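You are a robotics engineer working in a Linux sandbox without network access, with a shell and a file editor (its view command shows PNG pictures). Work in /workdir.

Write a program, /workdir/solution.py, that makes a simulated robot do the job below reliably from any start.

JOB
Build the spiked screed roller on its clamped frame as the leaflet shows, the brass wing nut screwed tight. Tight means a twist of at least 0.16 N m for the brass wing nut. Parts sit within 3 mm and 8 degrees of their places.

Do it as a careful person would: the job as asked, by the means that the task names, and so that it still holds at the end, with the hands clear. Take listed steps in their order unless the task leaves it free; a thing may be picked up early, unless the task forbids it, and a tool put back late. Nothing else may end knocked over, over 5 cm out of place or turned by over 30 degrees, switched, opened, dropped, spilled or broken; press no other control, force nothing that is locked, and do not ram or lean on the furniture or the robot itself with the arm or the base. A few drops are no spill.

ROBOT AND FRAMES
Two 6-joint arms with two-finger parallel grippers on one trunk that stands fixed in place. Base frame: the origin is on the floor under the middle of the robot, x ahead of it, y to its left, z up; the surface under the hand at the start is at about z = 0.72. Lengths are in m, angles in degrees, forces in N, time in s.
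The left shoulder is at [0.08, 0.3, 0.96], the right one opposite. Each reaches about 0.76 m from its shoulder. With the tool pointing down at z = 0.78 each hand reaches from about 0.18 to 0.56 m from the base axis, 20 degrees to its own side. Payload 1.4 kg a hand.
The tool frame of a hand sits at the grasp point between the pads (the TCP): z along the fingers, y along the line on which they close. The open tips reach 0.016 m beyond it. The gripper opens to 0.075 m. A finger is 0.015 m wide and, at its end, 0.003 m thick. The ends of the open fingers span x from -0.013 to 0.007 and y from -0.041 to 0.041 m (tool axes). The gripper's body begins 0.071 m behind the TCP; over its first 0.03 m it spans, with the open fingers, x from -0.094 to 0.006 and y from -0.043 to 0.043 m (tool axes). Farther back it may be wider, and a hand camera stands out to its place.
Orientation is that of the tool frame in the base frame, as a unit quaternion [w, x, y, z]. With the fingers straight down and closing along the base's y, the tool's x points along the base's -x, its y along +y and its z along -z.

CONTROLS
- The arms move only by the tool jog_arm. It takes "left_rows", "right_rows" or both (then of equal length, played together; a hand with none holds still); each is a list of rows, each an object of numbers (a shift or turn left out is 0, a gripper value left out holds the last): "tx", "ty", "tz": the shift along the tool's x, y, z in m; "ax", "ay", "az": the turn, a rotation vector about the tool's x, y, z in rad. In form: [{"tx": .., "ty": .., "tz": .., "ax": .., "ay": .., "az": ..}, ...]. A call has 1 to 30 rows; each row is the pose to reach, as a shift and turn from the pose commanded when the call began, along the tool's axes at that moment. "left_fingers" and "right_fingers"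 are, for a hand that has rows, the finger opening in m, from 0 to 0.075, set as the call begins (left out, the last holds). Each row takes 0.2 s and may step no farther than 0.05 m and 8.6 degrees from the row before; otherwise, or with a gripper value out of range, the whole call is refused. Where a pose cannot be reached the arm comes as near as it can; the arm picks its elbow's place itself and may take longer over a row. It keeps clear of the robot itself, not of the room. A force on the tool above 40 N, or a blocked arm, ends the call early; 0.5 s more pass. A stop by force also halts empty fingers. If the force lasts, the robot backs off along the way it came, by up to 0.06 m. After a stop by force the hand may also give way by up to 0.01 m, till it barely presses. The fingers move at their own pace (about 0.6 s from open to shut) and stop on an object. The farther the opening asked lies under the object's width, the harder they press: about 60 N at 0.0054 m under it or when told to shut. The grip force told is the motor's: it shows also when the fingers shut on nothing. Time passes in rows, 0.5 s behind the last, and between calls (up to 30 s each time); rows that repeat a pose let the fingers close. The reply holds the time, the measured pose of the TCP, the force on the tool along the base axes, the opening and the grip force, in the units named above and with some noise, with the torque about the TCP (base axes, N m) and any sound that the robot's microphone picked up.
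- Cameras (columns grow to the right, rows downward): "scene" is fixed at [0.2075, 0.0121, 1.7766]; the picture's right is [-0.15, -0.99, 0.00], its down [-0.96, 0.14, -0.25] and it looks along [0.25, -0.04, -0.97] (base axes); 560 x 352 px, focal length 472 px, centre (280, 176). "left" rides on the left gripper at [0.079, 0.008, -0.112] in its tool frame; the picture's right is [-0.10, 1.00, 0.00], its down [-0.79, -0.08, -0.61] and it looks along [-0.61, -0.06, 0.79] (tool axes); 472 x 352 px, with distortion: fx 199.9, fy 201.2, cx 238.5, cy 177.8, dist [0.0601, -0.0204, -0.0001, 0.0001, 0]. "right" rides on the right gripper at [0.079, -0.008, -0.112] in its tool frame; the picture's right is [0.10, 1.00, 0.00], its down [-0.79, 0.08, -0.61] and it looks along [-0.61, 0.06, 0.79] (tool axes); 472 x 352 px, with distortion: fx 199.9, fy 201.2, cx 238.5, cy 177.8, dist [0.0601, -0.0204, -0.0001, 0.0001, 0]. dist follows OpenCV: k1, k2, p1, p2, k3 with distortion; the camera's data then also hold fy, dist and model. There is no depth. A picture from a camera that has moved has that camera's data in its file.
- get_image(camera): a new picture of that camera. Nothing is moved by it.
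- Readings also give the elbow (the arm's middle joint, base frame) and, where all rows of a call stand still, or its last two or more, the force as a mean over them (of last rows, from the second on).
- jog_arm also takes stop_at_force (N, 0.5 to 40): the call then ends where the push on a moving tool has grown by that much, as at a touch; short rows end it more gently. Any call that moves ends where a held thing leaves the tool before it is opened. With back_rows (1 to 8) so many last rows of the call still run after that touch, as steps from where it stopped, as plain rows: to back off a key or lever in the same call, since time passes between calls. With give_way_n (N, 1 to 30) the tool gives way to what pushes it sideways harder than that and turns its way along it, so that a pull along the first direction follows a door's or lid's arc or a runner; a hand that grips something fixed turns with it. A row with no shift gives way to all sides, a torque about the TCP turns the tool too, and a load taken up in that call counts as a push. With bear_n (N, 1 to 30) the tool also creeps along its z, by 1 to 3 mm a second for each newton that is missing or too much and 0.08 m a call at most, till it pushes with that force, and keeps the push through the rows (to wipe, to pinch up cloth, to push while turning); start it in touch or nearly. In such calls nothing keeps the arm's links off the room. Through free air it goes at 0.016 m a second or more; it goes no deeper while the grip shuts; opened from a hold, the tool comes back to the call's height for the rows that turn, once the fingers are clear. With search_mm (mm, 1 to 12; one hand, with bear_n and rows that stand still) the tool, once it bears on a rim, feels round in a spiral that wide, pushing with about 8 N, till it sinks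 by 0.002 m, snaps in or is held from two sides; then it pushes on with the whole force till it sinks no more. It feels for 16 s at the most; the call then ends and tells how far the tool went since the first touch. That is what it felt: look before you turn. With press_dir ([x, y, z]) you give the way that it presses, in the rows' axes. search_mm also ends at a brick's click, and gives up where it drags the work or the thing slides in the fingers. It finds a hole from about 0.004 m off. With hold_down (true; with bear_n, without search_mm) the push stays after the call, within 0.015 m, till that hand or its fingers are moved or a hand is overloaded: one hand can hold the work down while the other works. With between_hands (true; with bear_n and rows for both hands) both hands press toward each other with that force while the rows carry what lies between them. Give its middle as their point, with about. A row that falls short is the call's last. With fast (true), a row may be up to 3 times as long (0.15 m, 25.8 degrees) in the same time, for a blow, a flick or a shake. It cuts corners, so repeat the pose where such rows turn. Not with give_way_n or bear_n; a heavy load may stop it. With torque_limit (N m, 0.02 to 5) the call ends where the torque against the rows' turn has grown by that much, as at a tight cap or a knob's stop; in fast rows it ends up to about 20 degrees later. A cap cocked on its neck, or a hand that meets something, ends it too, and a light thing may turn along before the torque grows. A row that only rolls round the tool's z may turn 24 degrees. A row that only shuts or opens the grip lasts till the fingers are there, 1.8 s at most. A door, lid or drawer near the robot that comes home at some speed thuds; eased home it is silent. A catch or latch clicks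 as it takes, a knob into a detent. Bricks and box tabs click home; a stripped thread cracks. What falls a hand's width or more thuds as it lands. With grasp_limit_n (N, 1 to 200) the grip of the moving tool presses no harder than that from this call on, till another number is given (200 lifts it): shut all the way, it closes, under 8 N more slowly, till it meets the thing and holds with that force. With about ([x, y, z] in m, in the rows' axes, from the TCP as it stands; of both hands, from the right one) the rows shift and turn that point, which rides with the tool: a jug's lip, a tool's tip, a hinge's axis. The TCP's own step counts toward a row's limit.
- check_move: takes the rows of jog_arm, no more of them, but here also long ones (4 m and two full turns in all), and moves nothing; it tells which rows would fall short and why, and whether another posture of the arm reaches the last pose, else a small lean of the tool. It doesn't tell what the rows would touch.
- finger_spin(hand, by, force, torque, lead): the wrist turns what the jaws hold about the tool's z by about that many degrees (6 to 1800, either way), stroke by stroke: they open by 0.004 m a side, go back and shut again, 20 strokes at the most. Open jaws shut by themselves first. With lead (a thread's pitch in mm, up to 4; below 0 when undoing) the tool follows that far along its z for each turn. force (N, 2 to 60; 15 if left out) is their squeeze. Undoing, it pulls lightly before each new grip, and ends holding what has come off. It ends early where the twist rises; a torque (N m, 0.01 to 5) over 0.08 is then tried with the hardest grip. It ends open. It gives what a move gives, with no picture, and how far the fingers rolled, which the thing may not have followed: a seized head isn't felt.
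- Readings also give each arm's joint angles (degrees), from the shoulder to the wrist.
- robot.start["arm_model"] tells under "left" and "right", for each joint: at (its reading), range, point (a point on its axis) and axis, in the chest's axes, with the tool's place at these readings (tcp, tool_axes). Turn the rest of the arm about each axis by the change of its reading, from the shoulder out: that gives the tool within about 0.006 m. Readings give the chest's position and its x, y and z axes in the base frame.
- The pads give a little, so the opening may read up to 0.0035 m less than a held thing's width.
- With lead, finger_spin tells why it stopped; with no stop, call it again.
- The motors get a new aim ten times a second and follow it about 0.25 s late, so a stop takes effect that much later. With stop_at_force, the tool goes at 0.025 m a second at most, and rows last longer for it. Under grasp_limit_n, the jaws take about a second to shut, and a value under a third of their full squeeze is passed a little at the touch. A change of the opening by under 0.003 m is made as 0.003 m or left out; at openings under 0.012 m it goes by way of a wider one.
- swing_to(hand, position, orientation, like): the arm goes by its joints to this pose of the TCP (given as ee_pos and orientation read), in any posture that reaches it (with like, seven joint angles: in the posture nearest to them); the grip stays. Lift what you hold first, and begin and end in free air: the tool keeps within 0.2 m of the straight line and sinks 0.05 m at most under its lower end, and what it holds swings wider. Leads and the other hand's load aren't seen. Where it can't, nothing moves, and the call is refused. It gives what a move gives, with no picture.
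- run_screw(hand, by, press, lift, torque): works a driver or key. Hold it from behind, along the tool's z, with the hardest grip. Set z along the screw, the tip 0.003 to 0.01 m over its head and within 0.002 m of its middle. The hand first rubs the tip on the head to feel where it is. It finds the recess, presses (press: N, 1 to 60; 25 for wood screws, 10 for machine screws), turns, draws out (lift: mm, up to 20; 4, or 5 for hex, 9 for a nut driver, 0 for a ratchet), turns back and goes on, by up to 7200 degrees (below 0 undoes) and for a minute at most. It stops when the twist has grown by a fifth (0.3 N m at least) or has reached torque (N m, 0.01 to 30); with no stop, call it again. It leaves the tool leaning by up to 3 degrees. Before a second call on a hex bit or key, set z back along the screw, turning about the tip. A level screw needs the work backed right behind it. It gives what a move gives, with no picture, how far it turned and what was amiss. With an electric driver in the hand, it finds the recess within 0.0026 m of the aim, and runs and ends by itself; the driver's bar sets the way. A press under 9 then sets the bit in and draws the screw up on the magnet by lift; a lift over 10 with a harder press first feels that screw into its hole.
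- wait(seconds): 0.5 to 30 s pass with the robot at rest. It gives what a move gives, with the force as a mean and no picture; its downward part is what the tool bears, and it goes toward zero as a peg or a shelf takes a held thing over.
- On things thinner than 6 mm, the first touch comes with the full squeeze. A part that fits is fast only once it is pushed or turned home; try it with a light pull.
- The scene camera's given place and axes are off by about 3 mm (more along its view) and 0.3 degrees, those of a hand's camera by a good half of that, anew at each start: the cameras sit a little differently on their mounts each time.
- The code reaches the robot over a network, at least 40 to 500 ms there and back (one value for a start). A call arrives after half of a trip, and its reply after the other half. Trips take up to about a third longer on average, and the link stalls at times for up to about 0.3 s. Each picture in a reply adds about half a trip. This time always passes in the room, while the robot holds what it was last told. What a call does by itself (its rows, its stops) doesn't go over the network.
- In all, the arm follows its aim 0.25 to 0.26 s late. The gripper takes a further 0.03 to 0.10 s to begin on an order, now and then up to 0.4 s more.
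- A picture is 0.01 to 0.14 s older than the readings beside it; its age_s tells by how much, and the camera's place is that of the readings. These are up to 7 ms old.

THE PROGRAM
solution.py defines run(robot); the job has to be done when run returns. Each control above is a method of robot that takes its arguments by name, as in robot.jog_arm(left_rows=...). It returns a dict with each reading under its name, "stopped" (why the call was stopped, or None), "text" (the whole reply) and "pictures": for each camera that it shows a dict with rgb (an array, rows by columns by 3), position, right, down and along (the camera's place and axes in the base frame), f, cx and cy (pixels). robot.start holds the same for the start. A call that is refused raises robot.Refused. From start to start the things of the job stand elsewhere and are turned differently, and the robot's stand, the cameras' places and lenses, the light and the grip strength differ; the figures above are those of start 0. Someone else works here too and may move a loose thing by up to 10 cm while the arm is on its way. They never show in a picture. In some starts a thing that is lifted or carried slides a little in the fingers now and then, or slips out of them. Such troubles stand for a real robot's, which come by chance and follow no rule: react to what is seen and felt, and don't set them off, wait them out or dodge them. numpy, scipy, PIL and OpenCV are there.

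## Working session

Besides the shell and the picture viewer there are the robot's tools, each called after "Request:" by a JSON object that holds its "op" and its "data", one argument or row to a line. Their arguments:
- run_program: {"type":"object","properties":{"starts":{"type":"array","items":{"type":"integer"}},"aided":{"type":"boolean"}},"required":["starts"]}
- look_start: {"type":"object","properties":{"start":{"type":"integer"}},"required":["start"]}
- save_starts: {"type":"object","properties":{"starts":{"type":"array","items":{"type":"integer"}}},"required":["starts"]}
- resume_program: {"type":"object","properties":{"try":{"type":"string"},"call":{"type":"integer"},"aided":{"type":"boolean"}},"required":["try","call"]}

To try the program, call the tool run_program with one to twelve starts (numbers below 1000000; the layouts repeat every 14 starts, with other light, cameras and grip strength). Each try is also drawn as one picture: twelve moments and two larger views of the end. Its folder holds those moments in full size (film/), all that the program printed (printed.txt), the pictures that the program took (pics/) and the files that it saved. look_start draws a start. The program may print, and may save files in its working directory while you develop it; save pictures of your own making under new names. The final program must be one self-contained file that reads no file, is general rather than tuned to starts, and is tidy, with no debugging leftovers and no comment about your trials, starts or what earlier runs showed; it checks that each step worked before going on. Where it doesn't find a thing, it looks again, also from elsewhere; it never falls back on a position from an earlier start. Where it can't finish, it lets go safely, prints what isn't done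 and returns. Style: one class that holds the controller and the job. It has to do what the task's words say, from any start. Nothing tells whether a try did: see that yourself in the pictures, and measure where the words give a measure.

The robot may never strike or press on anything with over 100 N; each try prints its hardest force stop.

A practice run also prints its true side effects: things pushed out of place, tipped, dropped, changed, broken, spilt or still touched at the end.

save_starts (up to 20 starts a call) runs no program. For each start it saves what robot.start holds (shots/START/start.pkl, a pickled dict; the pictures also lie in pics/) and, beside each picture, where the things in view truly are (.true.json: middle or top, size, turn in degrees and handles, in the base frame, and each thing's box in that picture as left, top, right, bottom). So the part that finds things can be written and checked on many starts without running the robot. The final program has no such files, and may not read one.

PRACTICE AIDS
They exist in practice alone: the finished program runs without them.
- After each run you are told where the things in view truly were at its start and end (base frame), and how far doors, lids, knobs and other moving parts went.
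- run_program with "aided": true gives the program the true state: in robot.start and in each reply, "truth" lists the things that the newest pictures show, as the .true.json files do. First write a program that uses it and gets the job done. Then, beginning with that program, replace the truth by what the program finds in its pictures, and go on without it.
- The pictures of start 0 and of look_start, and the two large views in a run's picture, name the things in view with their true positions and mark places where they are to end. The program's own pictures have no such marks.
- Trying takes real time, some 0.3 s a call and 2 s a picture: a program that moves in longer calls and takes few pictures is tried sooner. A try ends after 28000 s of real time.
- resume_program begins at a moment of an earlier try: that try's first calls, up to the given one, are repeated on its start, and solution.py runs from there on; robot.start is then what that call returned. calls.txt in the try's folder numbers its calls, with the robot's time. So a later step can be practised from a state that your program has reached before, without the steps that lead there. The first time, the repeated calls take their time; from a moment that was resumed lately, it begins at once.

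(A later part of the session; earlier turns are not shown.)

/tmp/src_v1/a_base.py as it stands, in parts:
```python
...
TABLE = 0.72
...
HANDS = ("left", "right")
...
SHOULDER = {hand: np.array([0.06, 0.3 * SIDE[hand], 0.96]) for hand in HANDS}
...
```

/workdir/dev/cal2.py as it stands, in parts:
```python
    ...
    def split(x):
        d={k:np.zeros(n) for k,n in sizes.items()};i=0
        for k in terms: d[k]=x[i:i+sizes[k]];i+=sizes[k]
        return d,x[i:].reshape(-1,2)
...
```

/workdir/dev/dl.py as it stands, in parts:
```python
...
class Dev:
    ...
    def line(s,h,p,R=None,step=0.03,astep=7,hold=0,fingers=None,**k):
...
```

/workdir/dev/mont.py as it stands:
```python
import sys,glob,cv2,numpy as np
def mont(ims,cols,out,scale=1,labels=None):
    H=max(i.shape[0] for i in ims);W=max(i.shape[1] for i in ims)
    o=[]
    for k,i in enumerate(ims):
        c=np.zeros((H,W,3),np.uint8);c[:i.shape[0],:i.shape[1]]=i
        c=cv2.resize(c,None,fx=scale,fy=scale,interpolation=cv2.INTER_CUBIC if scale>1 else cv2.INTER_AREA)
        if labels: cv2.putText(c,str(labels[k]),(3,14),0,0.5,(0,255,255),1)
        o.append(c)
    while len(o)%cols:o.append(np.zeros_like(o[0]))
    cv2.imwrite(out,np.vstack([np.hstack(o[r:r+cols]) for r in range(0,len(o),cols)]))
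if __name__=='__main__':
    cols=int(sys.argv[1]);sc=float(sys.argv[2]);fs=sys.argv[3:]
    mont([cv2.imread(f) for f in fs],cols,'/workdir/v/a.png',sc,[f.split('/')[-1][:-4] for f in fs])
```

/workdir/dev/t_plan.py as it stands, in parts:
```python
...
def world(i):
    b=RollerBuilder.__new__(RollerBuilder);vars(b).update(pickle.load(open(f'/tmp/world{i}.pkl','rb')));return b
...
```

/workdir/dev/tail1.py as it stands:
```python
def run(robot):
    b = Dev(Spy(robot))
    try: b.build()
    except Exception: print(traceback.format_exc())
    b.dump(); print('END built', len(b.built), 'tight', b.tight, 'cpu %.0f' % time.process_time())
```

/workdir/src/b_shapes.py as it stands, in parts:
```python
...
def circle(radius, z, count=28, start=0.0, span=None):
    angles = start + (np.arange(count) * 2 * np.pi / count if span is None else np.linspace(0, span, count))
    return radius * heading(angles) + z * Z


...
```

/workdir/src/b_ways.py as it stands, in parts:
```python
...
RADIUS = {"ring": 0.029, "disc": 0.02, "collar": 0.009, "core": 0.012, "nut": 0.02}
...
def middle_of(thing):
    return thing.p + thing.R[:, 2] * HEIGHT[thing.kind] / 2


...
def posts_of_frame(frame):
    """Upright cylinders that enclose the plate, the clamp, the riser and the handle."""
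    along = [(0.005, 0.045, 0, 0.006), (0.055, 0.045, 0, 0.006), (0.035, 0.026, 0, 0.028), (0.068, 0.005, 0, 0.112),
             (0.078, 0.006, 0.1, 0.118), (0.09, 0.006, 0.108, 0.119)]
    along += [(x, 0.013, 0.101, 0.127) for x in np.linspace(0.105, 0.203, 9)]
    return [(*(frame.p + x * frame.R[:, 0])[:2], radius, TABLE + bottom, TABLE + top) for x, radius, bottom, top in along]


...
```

```bash
cd /workdir; sed -n 250,470p src/e_job.py; cat dev/hook.py; cat dev/mk.sh
```

```text
        raise RuntimeError("the %s does not go onto the axle" % kind)

    def rake(self, start, R):
        """Rubs the level nut from side to side on the axle's tip while moving it ahead, so that its bore drops on."""
        hand, ahead = self.hand, heading(tool_yaw(R))
        self.glide(hand, [self.holding(at_height(start, self.foot()[2]), R), self.holding(start + 0.006 * Z, R)], 0.008)
        self.settle(hand, 0.001, 2)
        path = [self.holding(start + 0.005 * (1 - s) * Z, R, (0.5 * s * s, 0, -2 * s * s)) for s in np.linspace(0.15, 1, 7)]
        zigzag = np.tile([0.75, 1.5, 0.75, 0, -0.75, -1.5, -0.75, 0], 9)
        path += [self.holding(start + way * ahead, R, (0.5, aside, -2))
                 for way, aside in zip(np.linspace(0, 0.008, len(zigzag)), zigzag)]
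        self.glide(hand, path)

    def screw_on(self, tip):
        """Turns the nut on the axle's tip while pressing it down. False if a pull then lifts it off."""
        hand, foot = self.hand, self.foot()
        if foot[2] < tip[2] - 0.008 and apart(foot, tip) > 0.007:
            return False
        p, R = self.pose(hand)
        self.glide(hand, [strained(hand, (tip + turn @ (p - tip), turn @ R), tip, -2.5 * Z)
                          for turn in spin(2, -np.linspace(0, FIRST_STROKE, 16))])
        p, R = self.pose(hand)
        self.glide(hand, [strained(hand, (p, R), tip, 3 * Z)], 0.004)
        if self.pose(hand)[0][2] > p[2] + 0.009:
            return False
        self.glide(hand, [(p, R)], 0.004)
        return True

    def start_nut(self):
        """Gets the held nut onto its thread and lets go. Every try draws it a little farther out of the fingers."""
        for behind in (0.005, 0.0065, 0.006, 0.009):
            plan, axle = self.line_up()
            tip = at_height(axle, TIP)
            self.rake(tip - behind * heading(tool_yaw(plan.R)), plan.R)
            if self.screw_on(tip):
                self.check_grip()
                return self.leave_on()
            self.lift_off()
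        raise RuntimeError("the nut does not take its thread")

    # ------------------------------------------------------------ checking the stack

    def inspect(self, level):
        """Pictures of the axle at this height, each from another place."""
        for aside, above in ((0, 0.05), (30, 0.05), (-30, 0.05), (0, 0.1), (-15, 0.14)):
            yaw = bearing(self.frame.p - SHOULDER[self.hand]) + aside * DEG
            if self.travel((at_height(self.frame.p - 0.07 * heading(yaw), level + above), tool(yaw, 35 * DEG))):
                yield self.look(self.hand)

    def sight_fitted(self, view, kind, level, turn=0.0):
        """The best fit of this part on the axle, about this height and turned about so far from how it was left."""
        across = heading(bearing(self.frame.p - view.p) + np.pi / 2)
        ways = freedom([0.001 * across, 0.0015 * Z], [4 * DEG * Z] * (kind in KEYED))
        return fit([view], SHAPES[kind], at_height(self.frame.p, level), spin(2, self.key_yaw + turn), ways)

    def shows_seated(self, view, kind, level):
        if kind == "ring":
            levels = TABLE + AXLE_SHOULDER + HEIGHT["disc"] + HEIGHT["ring"] * np.arange(0.5, 10)
            around = self.frame.p + 0.0125 * heading(bearing(view.p - self.frame.p) + np.linspace(-20, 20, 5) * DEG)
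            probes = np.array([[at_height(p, z) for p in around] for z in levels])
            blue = blueness(view.rgb)
            shown = sample(blue - np.median(blue), project(view, probes)).mean(1) > 0.4
            return (shown == (np.arange(len(levels)) <= self.built.count("ring"))).all()
        found = self.sight_fitted(view, kind, level)
        return found.score > SEATED_SCORE[kind] and abs(found.p[2] - level) < 0.004

    def shows_on_axle(self, kind, level):
        """Whether the working hand's camera shows this part on the axle with its foot at this level."""
        return any(self.shows_seated(view, kind, level) for view in self.inspect(level + min(HEIGHT[kind], 0.07)))

    def is_seated(self, kind):
        return self.shows_on_axle(kind, TIP - 0.0025 if kind == "nut" else self.seat())

    # ------------------------------------------------------------ tightening

    def reach_nut(self):
        """Brings a hand up to the nut. Gives the plan for its strokes."""
        top, seat = at_height(self.frame.p, TIP), at_height(self.frame.p, NUT_SEAT)
        for plan in self.plan_turning():
            self.use(plan.hand)
            self.grip(plan.hand, NUT_CLEAR)
            poses = stroke(top, plan.tilt, plan.middle, plan.first)
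            p, R = poses[0]
            if self.travel((p - 0.045 * heading(plan.middle) + 0.02 * Z, R), then=poses + stroke(seat, plan.tilt, plan.first, plan.last)):
                self.glide(plan.hand, poses[:1], 0.015)
                return plan
        raise RuntimeError("no hand can turn the nut")

    def sight_nut(self):
        """Where the nut's foot is and how its wings stand, seen from between the open fingers."""
        view = self.look(self.hand)
        found = max((self.sight_fitted(view, "nut", level, turn * DEG) for level in (TIP - 0.003, NUT_SEAT + 0.001)
                     for turn in range(0, 180, 15)), key=lambda found: found.score)
        if found.score < SEATED_SCORE["nut"]:
            raise RuntimeError("the nut does not show on the axle")
        return found.p, bearing(found.R[:, 0])

    def twist(self):
        return self.reading[self.hand + "_moment"][2]

    def holds_fast(self, foot, tilt, yaw, idle):
        """Twists the gripped nut on with a firmer grip. True if it withstands more than TWIST."""
        self.grip(self.hand, 0, FIRM_GRIP)
        for turn in np.arange(2, 13, 2) * DEG:
            self.glide(self.hand, stroke(foot, tilt, yaw - turn + DEG, yaw - turn))
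            if self.twist() - idle > 1.5 * TWIST:
                return True
        return self.twist() - idle > TWIST

    def tighten(self):
        """Turns the nut by its hub, stroke by stroke, until it holds fast at the foot of its thread.

        Wings that stand more than WING_PLAY askew to the pads are pushed on by the closing fingers.
        """
        plan = self.reach_nut()
        hand, yaw, fast = plan.hand, plan.middle, False
        foot, self.key_yaw = self.sight_nut()
        for _ in range(60):
            wings = plan.first + WING_REACH - (plan.first + WING_REACH - self.key_yaw) % np.pi
            start = np.clip(wings + 10 * DEG, plan.last, plan.first)
            self.glide(hand, stroke(foot, plan.tilt, yaw, start))
            self.settle(hand, 0.0015, 2)
            idle = self.twist()
            width = self.grip(hand, 0, LIGHT_GRIP)
            if width < 0.008:
                raise RuntimeError("the fingers missed the nut")
            free = self.twist() - idle < TWIST and self.follow(hand, stroke(foot, plan.tilt, start, plan.last), torque_limit=0.45)
            yaw = start + wrap(tool_yaw(self.pose(hand)[1]) - start)
            if not free or self.twist() - idle > 0.7 * TWIST:
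                fast = self.holds_fast(foot, plan.tilt, yaw, idle)
                yaw = start + wrap(tool_yaw(self.pose(hand)[1]) - start)
            self.key_yaw = yaw + (np.pi / 2 if width > 0.03 else min(wings - start, WING_PLAY))
            foot[2] = max(foot[2] - PITCH * (wings - self.key_yaw) / (2 * np.pi), NUT_SEAT - 0.001)
            self.grip(hand, NUT_CLEAR)
            if fast:
                break
        self.back_off()
        if not fast or not self.shows_on_axle("nut", NUT_SEAT):
            raise RuntimeError("the nut is not tight at the foot of its thread")
        self.tight = True

    # ------------------------------------------------------------ the job

    def free_hand(self):
        """Puts down what the working hand holds. False if it holds nothing."""
        hand = self.hand
        if not hand:
            return False
        self.lead[hand] = np.zeros(3)
        if not self.held or self.opening(hand) < EMPTY:
            self.held = None
            self.grip(hand, max(self.opening(hand) + LEEWAY, NUT_CLEAR))
        if self.held and apart(self.foot(), self.frame.p) < 0.04:
            self.lift_off()
        else:
            self.back_off()
        self.take_pose(hand)
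        if not self.held:
            return False
        self.set_down()
        return True

    def recover(self):
        """After a setback: frees the hand and finds out where the part in question is."""
        if self.frame is None or self.free_hand():
            return
        if self.released and self.is_seated(ORDER[len(self.built)]):
            self.built.append(ORDER[len(self.built)])
        self.released = False
        if len(self.built) < len(ORDER):
            self.search()

    def add(self, kind):
        self.fetch(kind)
        self.released = True
        self.start_nut() if kind == "nut" else self.put_on()
        if not self.is_seated(kind):
            raise RuntimeError("the %s does not show in its place" % kind)
        self.built.append(kind)
        self.misses, self.released = 0, False

    def step(self):
        if self.frame is None:
            self.get_bearings()
        elif len(self.built) < len(ORDER):
            self.add(ORDER[len(self.built)])
        else:
            self.tighten()

    def build(self):
        """Works through the steps. A step is given up after several setbacks in a row."""
        setbacks = 0
        while not self.tight and setbacks < MOST_SETBACKS:
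            try:
                if setbacks:
                    self.recover()
                self.step()
                setbacks = 0
            except (RuntimeError, self.robot.Refused) as trouble:
                print("Setback:", trouble)
                setbacks, self.misses = setbacks + 1, self.misses + 1
        try:
            self.free_hand()
            self.use(None)
        except (RuntimeError, self.robot.Refused) as trouble:
            print("The hand could not be cleared away:", trouble)
        missing = ["fitting the " + kind for kind in ORDER[len(self.built):]] + ["tightening the nut"]
        print("The roller is built and its nut is tight." if self.tight else "Not done: " + ", ".join(missing))


def run(robot):
    RollerBuilder(robot).build()


# ======== development only
import pickle, time, zlib, sys, os, traceback
np.set_printoptions(precision=1, suppress=True, linewidth=200)
NAME = dict(ring='spike ring', disc='end disc', collar='steel collar', core='six-sided core', nut='brass wing nut')
import builtins
DEVLOG = None
def print(*a, **k):
    global DEVLOG
    DEVLOG = DEVLOG or open('dev.txt', 'w')
    k['flush'] = True; builtins.print(*a, file=DEVLOG, **k)
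class Spy:
    def __init__(s, robot):
        s.r = robot; s.start = robot.start; s.Refused = robot.Refused; s.truth = robot.start.get('truth'); s.log = []; s.n = 0; s.last = robot.start; s.pics = 0; s.moves = []
    def __getattr__(s, name):
        def call(**k):
            s.n += 1
            try: r = getattr(s.r, name)(**k)
            except s.Refused as e: print('  REFUSED', s.n, name, e); raise
            if name == 'get_image':
                s.truth = r.get('truth'); s.pics += 1
            elif 'time_s' in r and name != 'check_move': s.last = r
            if name == 'check_move' and 'every row is in reach' not in r['text']: print('  CHECK', s.n, r['text'][:200])
            if r.get('stopped'): print('  STOP', s.n, name, r['stopped'])
            if r.get('heard'): print('  HEARD', s.n, r['heard'])
            return r
        return call
def pack(view):
    d = {k: v for k, v in vars(view).items() if k in ('camera','read','p','R','opening','focal','middle','lens','q')}
    d['png'] = cv2.imencode('.png', view.rgb)[1]
    return d
_fit = fit
FITS = []
def fit(views, shape, p, R, ways, *a, **k):
    r = _fit(views, shape, p, R, ways, *a, **k); FITS.append((p, R, r)); return r
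class Dev(RollerBuilder):
    def say(s, *a): print('[%d %.0fs]' % (s.robot.n, s.robot.last['time_s']), *a, flush=True)
    def look(s, camera):
        v = RollerBuilder.look(s, camera); d = pack(v); d['truth'] = s.robot.truth; d['n'] = s.robot.n; d['tag'] = sys._getframe(1).f_code.co_name
        d['held'] = s.held and dict(vars(s.held)); d['built'] = list(s.built); d['key_yaw'] = s.key_yaw; d['gripped'] = s.held and dict(vars(s.gripped))
        if camera in HANDS: d['tool'] = s.pose(camera)
        if s.frame is not None: d['frame'] = vars(s.frame)
        s.robot.log.append(d); s.last_view = d; return v
    def follow(s, hand, poses, step=0.03, **o):
        r = RollerBuilder.follow(s, hand, poses, step, **o)
        if r: s.robot.moves.append((s.robot.n, hand, s.command[hand], s.read_pose(hand), s.reading[hand + '_ft_force'], s.reading[hand + '_moment'], s.reading[hand + '_joint angles']))
        return r
    def true(s, kind, near):
        T = [t for t in s.robot.truth or [] if t['name'].endswith(NAME[kind])]
        return min(T, key=lambda t: length(np.array(t['centre']) - near)) if T else None
    def versus(s, thing, R):
        t = s.true(thing.kind, middle_of(thing))
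        if not t: return ''
        A = spin(2, tool_yaw(R)); per = dict(ring=60, core=60, nut=180).get(thing.kind)
        return 'vs truth %s tilt %.0f/%s' % ((middle_of(thing) - t['centre']) @ A * 1000, np.arccos(min(thing.R[2, 2], 1)) / DEG, t.get('tilt')) + (' dyaw %.0f' % wrap(bearing(thing.R[:, 0]) / DEG - t.get('yaw', 0), per) if per else '')
    def approach(s, things):
        g = RollerBuilder.approach(s, things); s.say('approach', g.thing.kind, g.hand, g.use, 'yaw %.0f tilt %.0f cost %.1f' % (tool_yaw(g.R) / DEG, tool_tilt(g.R) / DEG, g.cost), g.thing.p * 1000); return g
    def locate(s, g):
        thing = g.thing; p = thing.p; FITS.clear(); r = None
        try: r = RollerBuilder.locate(s, g); return r
        finally: s.say('locate', r, 'score %.2f/%.2f moved' % (FITS[0][2].score, max(f[2].score for f in FITS)), (thing.p - p) @ spin(2, tool_yaw(s.aim[s.hand][1])) * 1000, s.versus(thing, s.aim[s.hand][1]))
    def pick_up(s, g):
        FITS.clear(); r = None; s.widths = []
        try: r = RollerBuilder.pick_up(s, g); return r
        finally: s.say('picked' if r else 'MISSED', 'close look %.2f' % FITS[0][2].score, (FITS[0][2].p - FITS[0][0]) @ spin(2, tool_yaw(g.R)) * 1000, 'widths', s.widths, 'lead', s.lead[g.hand] * 1000)
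    def measure_held(s, view):
        h = s.gripped; FITS.clear(); r = None
        try: r = RollerBuilder.measure_held(s, view); return r
        finally:
            p, R = s.pose(s.hand); A = spin(2, tool_yaw(R))
            s.say('held' if r else 'SLID', ['%.2f' % f[2].score for f in FITS], 'change', (R @ (s.held.p - h.p)) @ A * 1000, turn_vector(s.held.R @ h.R.T) @ R.T @ A / DEG, s.versus(in_room(s.held, p, R), R))
    def sight_axle(s, view):
        a = RollerBuilder.sight_axle(s, view); A = spin(2, tool_yaw(s.aim[s.hand][1])); s.axle_note = 'axle %.2f at %.1f' % (FITS[-1][2].score, (a - s.frame.p) @ A[:, 1] * 1000); return a
    def sight_core(s, view, axle):
        k = s.key_yaw; RollerBuilder.sight_core(s, view, axle); t = s.true('core', axle)
        if k != s.key_yaw: s.say('CORE YAW changed by %.0f' % (wrap(s.key_yaw - k, 60 * DEG) / DEG), t and wrap(s.key_yaw / DEG - t['yaw'], 60))
    def rel(s): return (s.foot() - s.mouth) @ spin(2, tool_yaw(s.aim[s.hand][1])) * 1000
    def sweep(s, mouth, R):
        s.mouth = mouth; RollerBuilder.sweep(s, mouth, R); s.rocks = []
        s.say('sweep', s.held.kind, s.hand, s.rel(), 'yaw %.0f off %.0f tilt %.0f' % (tool_yaw(R) / DEG, wrap(tool_yaw(R) - bearing(mouth - SHOULDER[s.hand])) / DEG, tool_tilt(R) / DEG), s.axle_note)
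    def rock(s, R, pushes, down):
        f = RollerBuilder.rock(s, R, pushes, down); s.rocks.append(('*%.0f' % s.rel()[2]) if len(pushes) > 1 else 't%.1f,%.1f' % tuple(s.rel()[:2])); return f
    def slide_on(s, mouth, plan):
        n = s.robot.n; r = RollerBuilder.slide_on(s, mouth, plan); s.say('slid on' if r else 'NOT ON', *s.rocks, 'to %.4f of %.4f in %d calls' % (s.foot()[2], plan.lowest, s.robot.n - n)); return r
    def add(s, kind):
        RollerBuilder.add(s, kind); s.checkpoint()
    def search(s):
        RollerBuilder.search(s); s.say('searched', [(t.kind, (t.p[:2] * 1000).round().tolist(), '%.2f' % t.likeness) for t in s.loose])
    def screw_on(s, tip):
        s.mouth = tip; a = s.rel(); n = len(s.robot.moves); R = s.aim[s.hand][1]; r = RollerBuilder.screw_on(s, tip)
        s.say('screw_on', r, 'raked to', a, 'then', s.rel(), [float((m[3][0][2] * 1000).round(1)) for m in s.robot.moves[n - 1:]], 'off %.0f tilt %.0f' % (wrap(tool_yaw(R) - bearing(tip - SHOULDER[s.hand])) / DEG, tool_tilt(R) / DEG), s.axle_note); return r
    def sight_nut(s):
        FITS.clear(); p, y = RollerBuilder.sight_nut(s); t = s.true('nut', p); sc = sorted((round(f[2].score, 2), round(wrap(bearing(f[2].R[:, 0]) - y, np.pi) / DEG)) for f in FITS)
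        s.say('sight_nut', (p - at_height(s.frame.p, t['centre'][2] - .0105)) * 1000 if t else '', t and wrap(y / DEG - t['yaw'], 180), 'vs key %.0f' % (wrap(y - s.key_yaw, np.pi) / DEG), sc[-1], [x for x in sc if abs(x[1]) > 15][-1]); return p, y
    def holds_fast(s, foot, tilt, yaw, idle):
        m = s.reading[s.hand + '_moment'][2]; r = RollerBuilder.holds_fast(s, foot, tilt, yaw, idle)
        s.say('FAST' if r else 'not fast', 'idle %.2f before %.2f now %.2f turned %.1f w %.4f foot %.4f' % (idle, m, s.reading[s.hand + '_moment'][2], wrap(yaw - tool_yaw(s.pose(s.hand)[1])) / DEG, s.opening(s.hand), foot[2])); return r
    def get_bearings(s):
        RollerBuilder.get_bearings(s); s.checkpoint(); print('frame', s.frame.p * 1000, [(t.kind[:2], round(float(t.likeness), 2)) for t in s.loose])
    def recover(s):
        s.checkpoint(); RollerBuilder.recover(s)
    def shows_seated(s, view, kind, level):
        FITS.clear(); r = RollerBuilder.shows_seated(s, view, kind, level)
        s.say('SEATED' if r else 'NOT SEATED', kind, [('%.2f' % f[2].score, (f[2].p - f[0]) * 1000) for f in FITS], sorted([(t['centre'][2], t['name'][-4:]) for t in s.robot.truth or [] if apart(t['centre'], s.frame.p) < .012])[-2:]); return r
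    def set_down(s, *a):
        RollerBuilder.set_down(s, *a); t = s.loose[-1]; s.say('set down', t.kind, t.p * 1000, 'upright' if upright(t) else 'lying')
    def grip(s, hand, opening, force=FULL_GRIP):
        before = s.reading[hand + '_moment'][2], tool_yaw(s.pose(hand)[1]) / DEG, s.opening(hand)
        w = RollerBuilder.grip(s, hand, opening, force); s.widths = getattr(s, 'widths', [])[-3:] + [w]
        if 'nut' in s.built and os.path.exists('/tmp/verbose'): s.say('  grip %.3f: before Mz %.2f yaw %.0f w %.4f, after Mz %.2f w %.4f' % (opening, *before, s.reading[hand + '_moment'][2], w))
        return w
    def checkpoint(s):
        pickle.dump({k: v for k, v in vars(s).items() if k not in ('robot', 'reading', 'last_view')}, open('state_%d.pkl' % s.robot.n, 'wb'))
        s.say('checkpoint', len(s.built), 'cpu %.0f' % time.process_time())
    def restore(s, path):
        vars(s).update(pickle.load(open(path, 'rb'))); s.key_yaw = vars(s).pop('core_yaw', s.key_yaw); s.robot.n = int(path.split('_')[-1][:-4])
    def dump(s): pickle.dump(s.robot.log, open('log.pkl', 'wb')); pickle.dump(s.robot.moves, open('moves.pkl', 'wb'))
#!/bin/bash
# mk.sh            -> full dev run ; mk.sh RUN N [tail] -> resume build
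cd /workdir
if [ -z "$1" ]; then cat src/*.py dev/hook.py dev/tail1.py > solution.py
else (cat src/*.py dev/hook.py; echo "STATE = '/workdir/runs/$1/state_$2.pkl'"; cat dev/${3:-tail2}.py) > solution.py; fi
python -m py_compile solution.py
```

```bash
cd /workdir; ls dev; ls runs | tail -20; cat dev/t_plan.py; cat dev/data.py; cat dev/brief.sh; cat dev/tail1.py dev/tail2.py
```

```text
__pycache__
brief.sh
cal.pkl
cal0.py
cal1.py
cal2.py
cal3.py
cam.py
data.py
design.py
dl.py
hook.py
kin.py
mk.sh
mont.py
phys.py
ringfit.py
sil.py
sub.py
t_cal.py
t_cue.py
t_find.py
t_hard.py
t_held.py
t_moves.py
t_nut.py
t_nut2.py
t_plan.py
t_range.py
t_roll.py
t_stiff.py
t_stock.py
t_x.py
tail1.py
tail2.py
tail3.py
tail4.py
v_log.py
034_start0
035_start0
036_start0
037_start0
038_start0
039_start0
040_start0
041_start0
042_start0
043_start1
043_start2
043_start3
043_start4
044_start2
045_start4
046_start4
047_start5
047_start6
047_start7
047_start8
exec(open('/workdir/dev/data.py').read())
import time
def world(i):
    b=RollerBuilder.__new__(RollerBuilder);vars(b).update(pickle.load(open(f'/tmp/world{i}.pkl','rb')));return b
def go(b,hand,pose):
    w=next(b.ways(hand,pose),None)
    b.aim[hand]=pose
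    return '!' if w is None else ''
if __name__=='__main__':
  for i in map(int,sys.argv[1:]):
    b=world(i);t=time.time();out=[]
    for kind in ORDER:
        for k in range(4):
            G=sorted((g for t_ in b.loose if t_.kind==kind for g in b.plan_grasps(t_)[:1]),key=lambda g:g.cost)
            if not G:
                th=[t_ for t_ in b.loose if t_.kind==kind][0];out.append('%s NONE %s'%(kind,((th.p-b.frame.p)@b.frame.R*1000)[:2].round()));b.loose.remove(next(t_ for t_ in b.loose if t_ is th)) if False else None
                b.loose=[t_ for t_ in b.loose if t_ is not th];break
            g=G[0];h=g.hand;s=''
            if b.hand not in (None,h): s+=go(b,b.hand,PARKED[b.hand])
            b.hand=h;b.reading[h+'_gripper_width']=g.opening;s+=go(b,h,(g.view,g.R))
            b.loose=[t_ for t_ in b.loose if t_ is not g.thing];b.held=g.held;b.reading[h+'_gripper_width']=g.width
            s+='%s%s%s%.0f/%.0f'%(kind[:2],h[0].upper(),'' if g.use=='fit' else '['+g.use+']',tool_tilt(g.R)/DEG,g.cost)
            if g.use=='fit':
                f=b.plan_fitting(h,g.held)
                if f: s+=go(b,h,(at_height(b.frame.p,TIP+.025)-f.R@g.held.p,f.R))
                else: s+='NOFIT'
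                b.held=None;out.append(s);break
            O=b.plan_set_down(h,g.held,g.use=='raise')
            if not O: out.append(s+'NODOWN');b.held=None;break
            s+=go(b,h,(O[0].p+.06*Z,O[0].R))+'>%.0f'%O[0].cost;b.loose.append(O[0].lands);b.held=None;out.append(s)
        b.built.append(kind)
    print(i,'%.0fs'%(time.time()-t),' '.join(out),flush=True)
import sys,glob,pickle,os;sys.path[:0]=['/workdir/dev']
os.environ.setdefault('OMP_NUM_THREADS','1')
exec(''.join(open(f).read() for f in sorted(glob.glob('/workdir/src/*.py'))))
from mont import mont
np.set_printoptions(precision=2,suppress=True,linewidth=170)
def load(run):
    if isinstance(run,int): run=f'{18 if run<7 else 19:03d}_start{run}'
    L=pickle.load(open(f'/workdir/runs/{run}/log.pkl','rb'));V=[]
    for l in L:
        v=Record(**l);v.rgb=cv2.imdecode(l['png'],1);v.clear=clear_pixels(v);V.append(v)
    return V
def things(V,name):
    return sorted({(tuple(t['centre']),t.get('yaw',0)) for v in V for t in v.truth or [] if t['name'].endswith(name)})
def bgr(v): return np.ascontiguousarray(v.rgb[...,::-1])
def draw(v,items,centre=None,size=60,zoom=5,flip=True):
    c=project(v,items[0][1] if centre is None else centre);x0,y0=int(c[0])-size//2,int(c[1])-size//2
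    im=cv2.warpAffine(bgr(v),np.array([[zoom,0,-zoom*x0+(zoom-1)/2],[0,zoom,-zoom*y0+(zoom-1)/2]],float),(size*zoom,size*zoom),flags=cv2.INTER_CUBIC)
    for g,p,R in [(g,p,R) for shape,p,R in items for g in shape]:
        pts,n=outline(v,g.pieces,p,R);uv=project(v,pts@R.T+p)
        if not len(uv): continue
        for u,ok in zip(uv,sample(v.clear,uv[None])[0]): cv2.circle(im,tuple(np.round((u-[x0,y0])*zoom+(zoom-1)/2).astype(int).tolist()),0 if zoom<4 else 1,(0,255,0) if ok>.5 else (0,0,255),-1)
    return np.ascontiguousarray(im[::-1,::-1]) if flip and v.camera!='scene' else im
def offline(V):
    b=RollerBuilder.__new__(RollerBuilder);b.errors={"left": ERROR_MEAN.copy(), "right": ERROR_MEAN.copy(), "scene": np.zeros(30)};b.hand=b.held=b.frame=b.leaflet=b.block=None;b.loose=[];b.built=[];b.key_yaw=0.;b.misses=0;b.chance=np.random.default_rng(0);b.cleared=.3;b.searches=0;b.aim=dict(PARKED);b.command=dict(PARKED);b.lead={h:np.zeros(3) for h in HANDS};b.reading={h+'_gripper_width':.075 for h in HANDS}
    for v in V: b.place_camera(v)
    return b
def calibrated(i):
    V=load(i);b=offline(V);b.errors,b.marks=pickle.load(open(f'/tmp/cal{i}.pkl','rb'))[:2]
    for v in V: b.place_camera(v)
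    return b,V
#!/bin/bash
# brief.sh RUNGLOB... -> only the notable lines
for d in "$@"; do echo "== $d"; grep -E "Setback|STOP|HEARD|REFUSED|MISSED|SLID|NOT |not fast|FAST|screw_on|END|Traceback|Error|searched|CORE YAW|locate False|Not done|could not" $d/dev.txt | cut -c1-${W:-190}; done
def run(robot):
    b = Dev(Spy(robot))
    try: b.build()
    except Exception: print(traceback.format_exc())
    b.dump(); print('END built', len(b.built), 'tight', b.tight, 'cpu %.0f' % time.process_time())
def run(robot):
    b = Dev(Spy(robot)); b.restore(STATE)
    try: b.build()
    except Exception: print(traceback.format_exc())
    b.dump(); print('END built', len(b.built), 'tight', b.tight, 'cpu %.0f' % time.process_time())
```

```bash
cd /workdir; tail -30 runs/047_start7/dev.txt | cut -c1-260; echo; tail -32 runs/047_start8/dev.txt | cut -c1-260
```

```text
[386 563s] locate True score 0.38/0.38 moved [-1.6 -0.4  0. ] vs truth [ 0.6 -0.5  0. ] tilt 0/0 dyaw -0
[393 572s] picked close look 0.35 [-0.  -0.  -0.9] widths [0.0558] lead [-1.4 -1.1 -3.5]
[397 577s] held ['0.34'] change [-0.   0.  -1.2] [ 0.  -0.  -0.6] vs truth [-1.1  0.1 -0.3] tilt 0/1 dyaw -0
[400 587s] sweep ring left [ -3.6  -3.7 -16.8] yaw -66 off -25 tilt 50 axle 0.30 at 0.2
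[403 590s] slid on t-3.4,2.5 t-1.4,-5.8 to 0.8850 of 0.8860 in 3 calls
[408 595s] SEATED ring [] [(0.877, 'ring'), (0.893, 'ring')]
[408 595s] checkpoint 10 cpu 71
[413 607s] approach disc right shift yaw 80 tilt 50 cost 17.6 [630.1 -82.8 720. ]
[414 607s] locate True score 0.69/0.69 moved [-0.9 -0.8  0. ] vs truth [-1.7 -1.1  0. ] tilt 0/0
[424 621s] MISSED close look 0.70 [-0.  -0.4 -0.7] widths [0.0, 0.0479] lead [0. 0. 0.]
[426 623s] approach disc right shift yaw 80 tilt 50 cost 15.4 [630.8 -83.9 720. ]
[427 623s] locate False score 0.70/0.70 moved [16.9 -5.7  0. ] vs truth [-2.7 -2.9  0. ] tilt 0/0
Setback: the disc cannot be reached
[427 623s] checkpoint 10 cpu 72
[476 676s] searched [('nut', [429.0, -214.0], '0.08'), ('collar', [597.0, -147.0], '0.26')]
Setback: no disc is in sight
[476 676s] checkpoint 10 cpu 77
[521 724s] searched [('disc', [638.0, -66.0], '0.33'), ('nut', [430.0, -214.0], '0.08'), ('collar', [598.0, -146.0], '0.33')]
Setback: the disc cannot be reached
[521 724s] checkpoint 10 cpu 81
[566 774s] searched [('nut', [429.0, -215.0], '0.08'), ('collar', [598.0, -147.0], '0.25')]
Setback: no disc is in sight
[566 774s] checkpoint 10 cpu 86
[611 822s] searched [('disc', [638.0, -66.0], '0.34'), ('nut', [430.0, -214.0], '0.08'), ('collar', [598.0, -147.0], '0.34')]
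Setback: the disc cannot be reached
[611 822s] checkpoint 10 cpu 91
[656 872s] searched [('nut', [429.0, -215.0], '0.08'), ('collar', [598.0, -147.0], '0.24')]
Setback: no disc is in sight
Not done: fitting the disc, fitting the collar, fitting the nut, tightening the nut
END built 10 tight False cpu 95

[478 718s] slid on *-16 t0.9,2.5 t1.3,-2.6 to 0.9015 of 0.9020 in 5 calls
[483 722s] SEATED disc [('0.31', array([-0.3,  1.5, -0.2]))] [(0.893, 'ring'), (0.908, 'disc')]
[483 722s] checkpoint 11 cpu 126
[486 727s] approach collar right fit yaw 10 tilt 35 cost 0.6 [ 512.9 -374.7  720. ]
[487 727s] locate True score 0.65/0.65 moved [0.6 1.1 0. ] vs truth [ 1.2 -0.8  0. ] tilt 0/0
[494 734s] picked close look 0.67 [-0.   0.2  0.1] widths [0.0166] lead [-0.3  0.8 -2.1]
[499 739s] held ['0.61'] change [-0.  -0.5 -0.1] [-0.  0. -0.] vs truth [ 1.2 -1.9 -0.7] tilt 0/1
[503 749s] sweep collar right [-0.9  1.4 -8.8] yaw 11 off 3 tilt 35 axle 0.43 at 0.1
[508 758s] slid on *-17 t0.0,3.7 t-0.1,-2.0 to 0.9138 of 0.9140 in 5 calls
[513 762s] SEATED collar [('0.35', array([-0.2,  1. , -1.2]))] [(0.908, 'disc'), (0.919, 'llar')]
[513 762s] checkpoint 12 cpu 127
Setback: the nut cannot be reached
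[513 762s] checkpoint 12 cpu 127
  STOP 522 swing_to stopped (left hand): the arm was blocked (arm near the robot's body); the commanded pose is now the measured one
[560 806s] searched [('nut', [560.0, -218.0], '0.11')]
Setback: the nut cannot be reached
[560 806s] checkpoint 12 cpu 129
  REFUSED 562 swing_to it found no way there; nothing moved
[600 844s] searched [('nut', [561.0, -218.0], '0.06')]
Setback: the nut cannot be reached
[600 844s] checkpoint 12 cpu 131
[645 886s] searched [('nut', [560.0, -217.0], '0.10')]
Setback: the nut cannot be reached
[645 886s] checkpoint 12 cpu 132
  REFUSED 647 swing_to it found no way there; nothing moved
[685 924s] searched [('nut', [561.0, -218.0], '0.06')]
Setback: the nut cannot be reached
[685 924s] checkpoint 12 cpu 134
[730 966s] searched [('nut', [561.0, -217.0], '0.11')]
Setback: the nut cannot be reached
Not done: fitting the nut, tightening the nut
END built 12 tight False cpu 136
```

```bash
cd /workdir; ls /tmp/*.pkl | head -40; ls shots | head -30; cat dev/mont.py; cat dev/t_stock.py; cat dev/t_hard.py; ls shots/7 shots/7/pics
```

```text
/tmp/cal0.pkl
/tmp/cal1.pkl
/tmp/cal10.pkl
/tmp/cal11.pkl
/tmp/cal12.pkl
/tmp/cal13.pkl
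/tmp/cal2.pkl
/tmp/cal3.pkl
/tmp/cal4.pkl
/tmp/cal5.pkl
/tmp/cal6.pkl
/tmp/cal7.pkl
/tmp/cal8.pkl
/tmp/cal9.pkl
/tmp/frames.pkl
/tmp/world0.pkl
/tmp/world1.pkl
/tmp/world10.pkl
/tmp/world11.pkl
/tmp/world12.pkl
/tmp/world13.pkl
/tmp/world2.pkl
/tmp/world3.pkl
/tmp/world4.pkl
/tmp/world5.pkl
/tmp/world6.pkl
/tmp/world7.pkl
/tmp/world8.pkl
/tmp/world9.pkl
0
1
10
11
12
13
2
3
4
5
6
7
8
9
import sys,glob,cv2,numpy as np
def mont(ims,cols,out,scale=1,labels=None):
    H=max(i.shape[0] for i in ims);W=max(i.shape[1] for i in ims)
    o=[]
    for k,i in enumerate(ims):
        c=np.zeros((H,W,3),np.uint8);c[:i.shape[0],:i.shape[1]]=i
        c=cv2.resize(c,None,fx=scale,fy=scale,interpolation=cv2.INTER_CUBIC if scale>1 else cv2.INTER_AREA)
        if labels: cv2.putText(c,str(labels[k]),(3,14),0,0.5,(0,255,255),1)
        o.append(c)
    while len(o)%cols:o.append(np.zeros_like(o[0]))
    cv2.imwrite(out,np.vstack([np.hstack(o[r:r+cols]) for r in range(0,len(o),cols)]))
if __name__=='__main__':
    cols=int(sys.argv[1]);sc=float(sys.argv[2]);fs=sys.argv[3:]
    mont([cv2.imread(f) for f in fs],cols,'/workdir/v/a.png',sc,[f.split('/')[-1][:-4] for f in fs])
exec(open('/workdir/dev/data.py').read())
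for i in map(int,sys.argv[1:]):
    b,V=calibrated(i);b.frame=find_frame(V);b.leaflet=find_leaflet(V,b.frame);b.take_stock(V)
    places = np.array([at_height(thing.p, TABLE) for thing in b.loose])
    b.bare_spots = np.array([(a + c) / 2 for a, c in itertools.combinations_with_replacement(places, 2)])
    T=things(V,'brass wing nut')[0]
    print(i,' '.join('%s %.2f'%(t.kind[:2],t.likeness) for t in b.loose),'nutyaw %.0f'%(wrap(bearing([t for t in b.loose if t.kind=='nut'][0].R[:,0])-T[1]*DEG,np.pi)/DEG),flush=True)
    pickle.dump(vars(b),open(f'/tmp/world{i}.pkl','wb'))
exec(open('/workdir/dev/t_plan.py').read().split("if __name__")[0])
for i,kind,at,hand in ((4,'ring',(.207,.04),'left'),(7,'disc',(.171,-.032),'right')):
    b=world(i);th=min((t for t in b.loose if t.kind==kind),key=lambda t:apart((t.p-b.frame.p)@b.frame.R,np.r_[at,0]))
    b.loose=[th];b.built=list(ORDER[:9])
    for short,side,opening in ((0,0,WIDTH[kind]+.014),(0,0,WIDTH[kind]+.008),(.006,0,WIDTH[kind]+.008),(.010,0,WIDTH[kind]+.008),(.014,0,WIDTH[kind]+.004),(0,0,0.0),(0,.018,.028),(0,-.018,.028)):
        yaws,tilts=(a.ravel() for a in np.meshgrid(np.arange(0,360,2)*DEG,np.r_[-35,-30,-25,-20,30,40,45,50,52]*DEG))
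        R=tool(yaws,tilts);p=gripping(th.p-short*heading(yaws)+side*R[:,:,1],R,TABLE) if False else gripping(th.p,R,TABLE)-short*heading(yaws)*np.sign(tilts)[:,None]+side*R[:,:,1];ok=inverse(hand,p,R)[1]>-6*DEG
        r=b.room(hand,p[ok],R[ok],opening,b.posts(th))
        m=np.minimum(r.things*1000,r.joints/DEG)
        print(kind,short,side,round(opening,3),' | '.join('yaw %.0f tilt %.0f things %.1f joints %.1f'%(wrap(yaws[ok][k])/DEG,tilts[ok][k]/DEG,r.things[k]*1000,r.joints[k]/DEG) for k in np.argsort(-m)[:3]))
shots/7:
pics
start.pkl

shots/7/pics:
000_left.json
000_left.png
000_left.true.json
000_right.json
000_right.png
000_right.true.json
000_scene.json
000_scene.png
000_scene.true.json
```

```bash
cd /workdir; cat > dev/v_lay.py <<'E'
exec(open('/workdir/dev/t_plan.py').read().split("if __name__")[0])
ims=[]
for i in range(14):
    b=world(i);S=700;im=np.full((620,450,3),255,np.uint8)
    def uv(p): return (int((p[0]-0.14)*S),int((0.44-p[1])*S))
    for x,y,r,lo,hi in posts_of_frame(b.frame): cv2.circle(im,uv((x,y)),int(r*S),(0,0,220) if lo>TABLE+.05 else (150,150,150),1)
    for t in b.loose:
        c=dict(ring=(220,120,0),disc=(0,0,0),collar=(0,160,0),core=(160,0,160),nut=(0,160,255))[t.kind]
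        cv2.circle(im,uv(middle_of(t)),int(RADIUS[t.kind]*S),c,2)
        if t.kind=='nut': cv2.line(im,uv(t.p),uv(t.p+.035*t.R[:,2]),c,2)
        if t.kind=='core': cv2.circle(im,uv(t.p),int(.04*S),c,1)
    cv2.line(im,uv(b.leaflet.p-.215*b.leaflet.R[:,1]),uv(b.leaflet.p+.215*b.leaflet.R[:,1]),(0,0,0),2)
    for h in HANDS:
        for r in (.3,.5,.6): cv2.circle(im,uv(SHOULDER[h]),int(r*S),(220,220,220),1)
    ims.append(im)
mont(ims,5,'v/a.png',.85,list(range(14)))
E
python dev/v_lay.py
```

```text
(no output)
```

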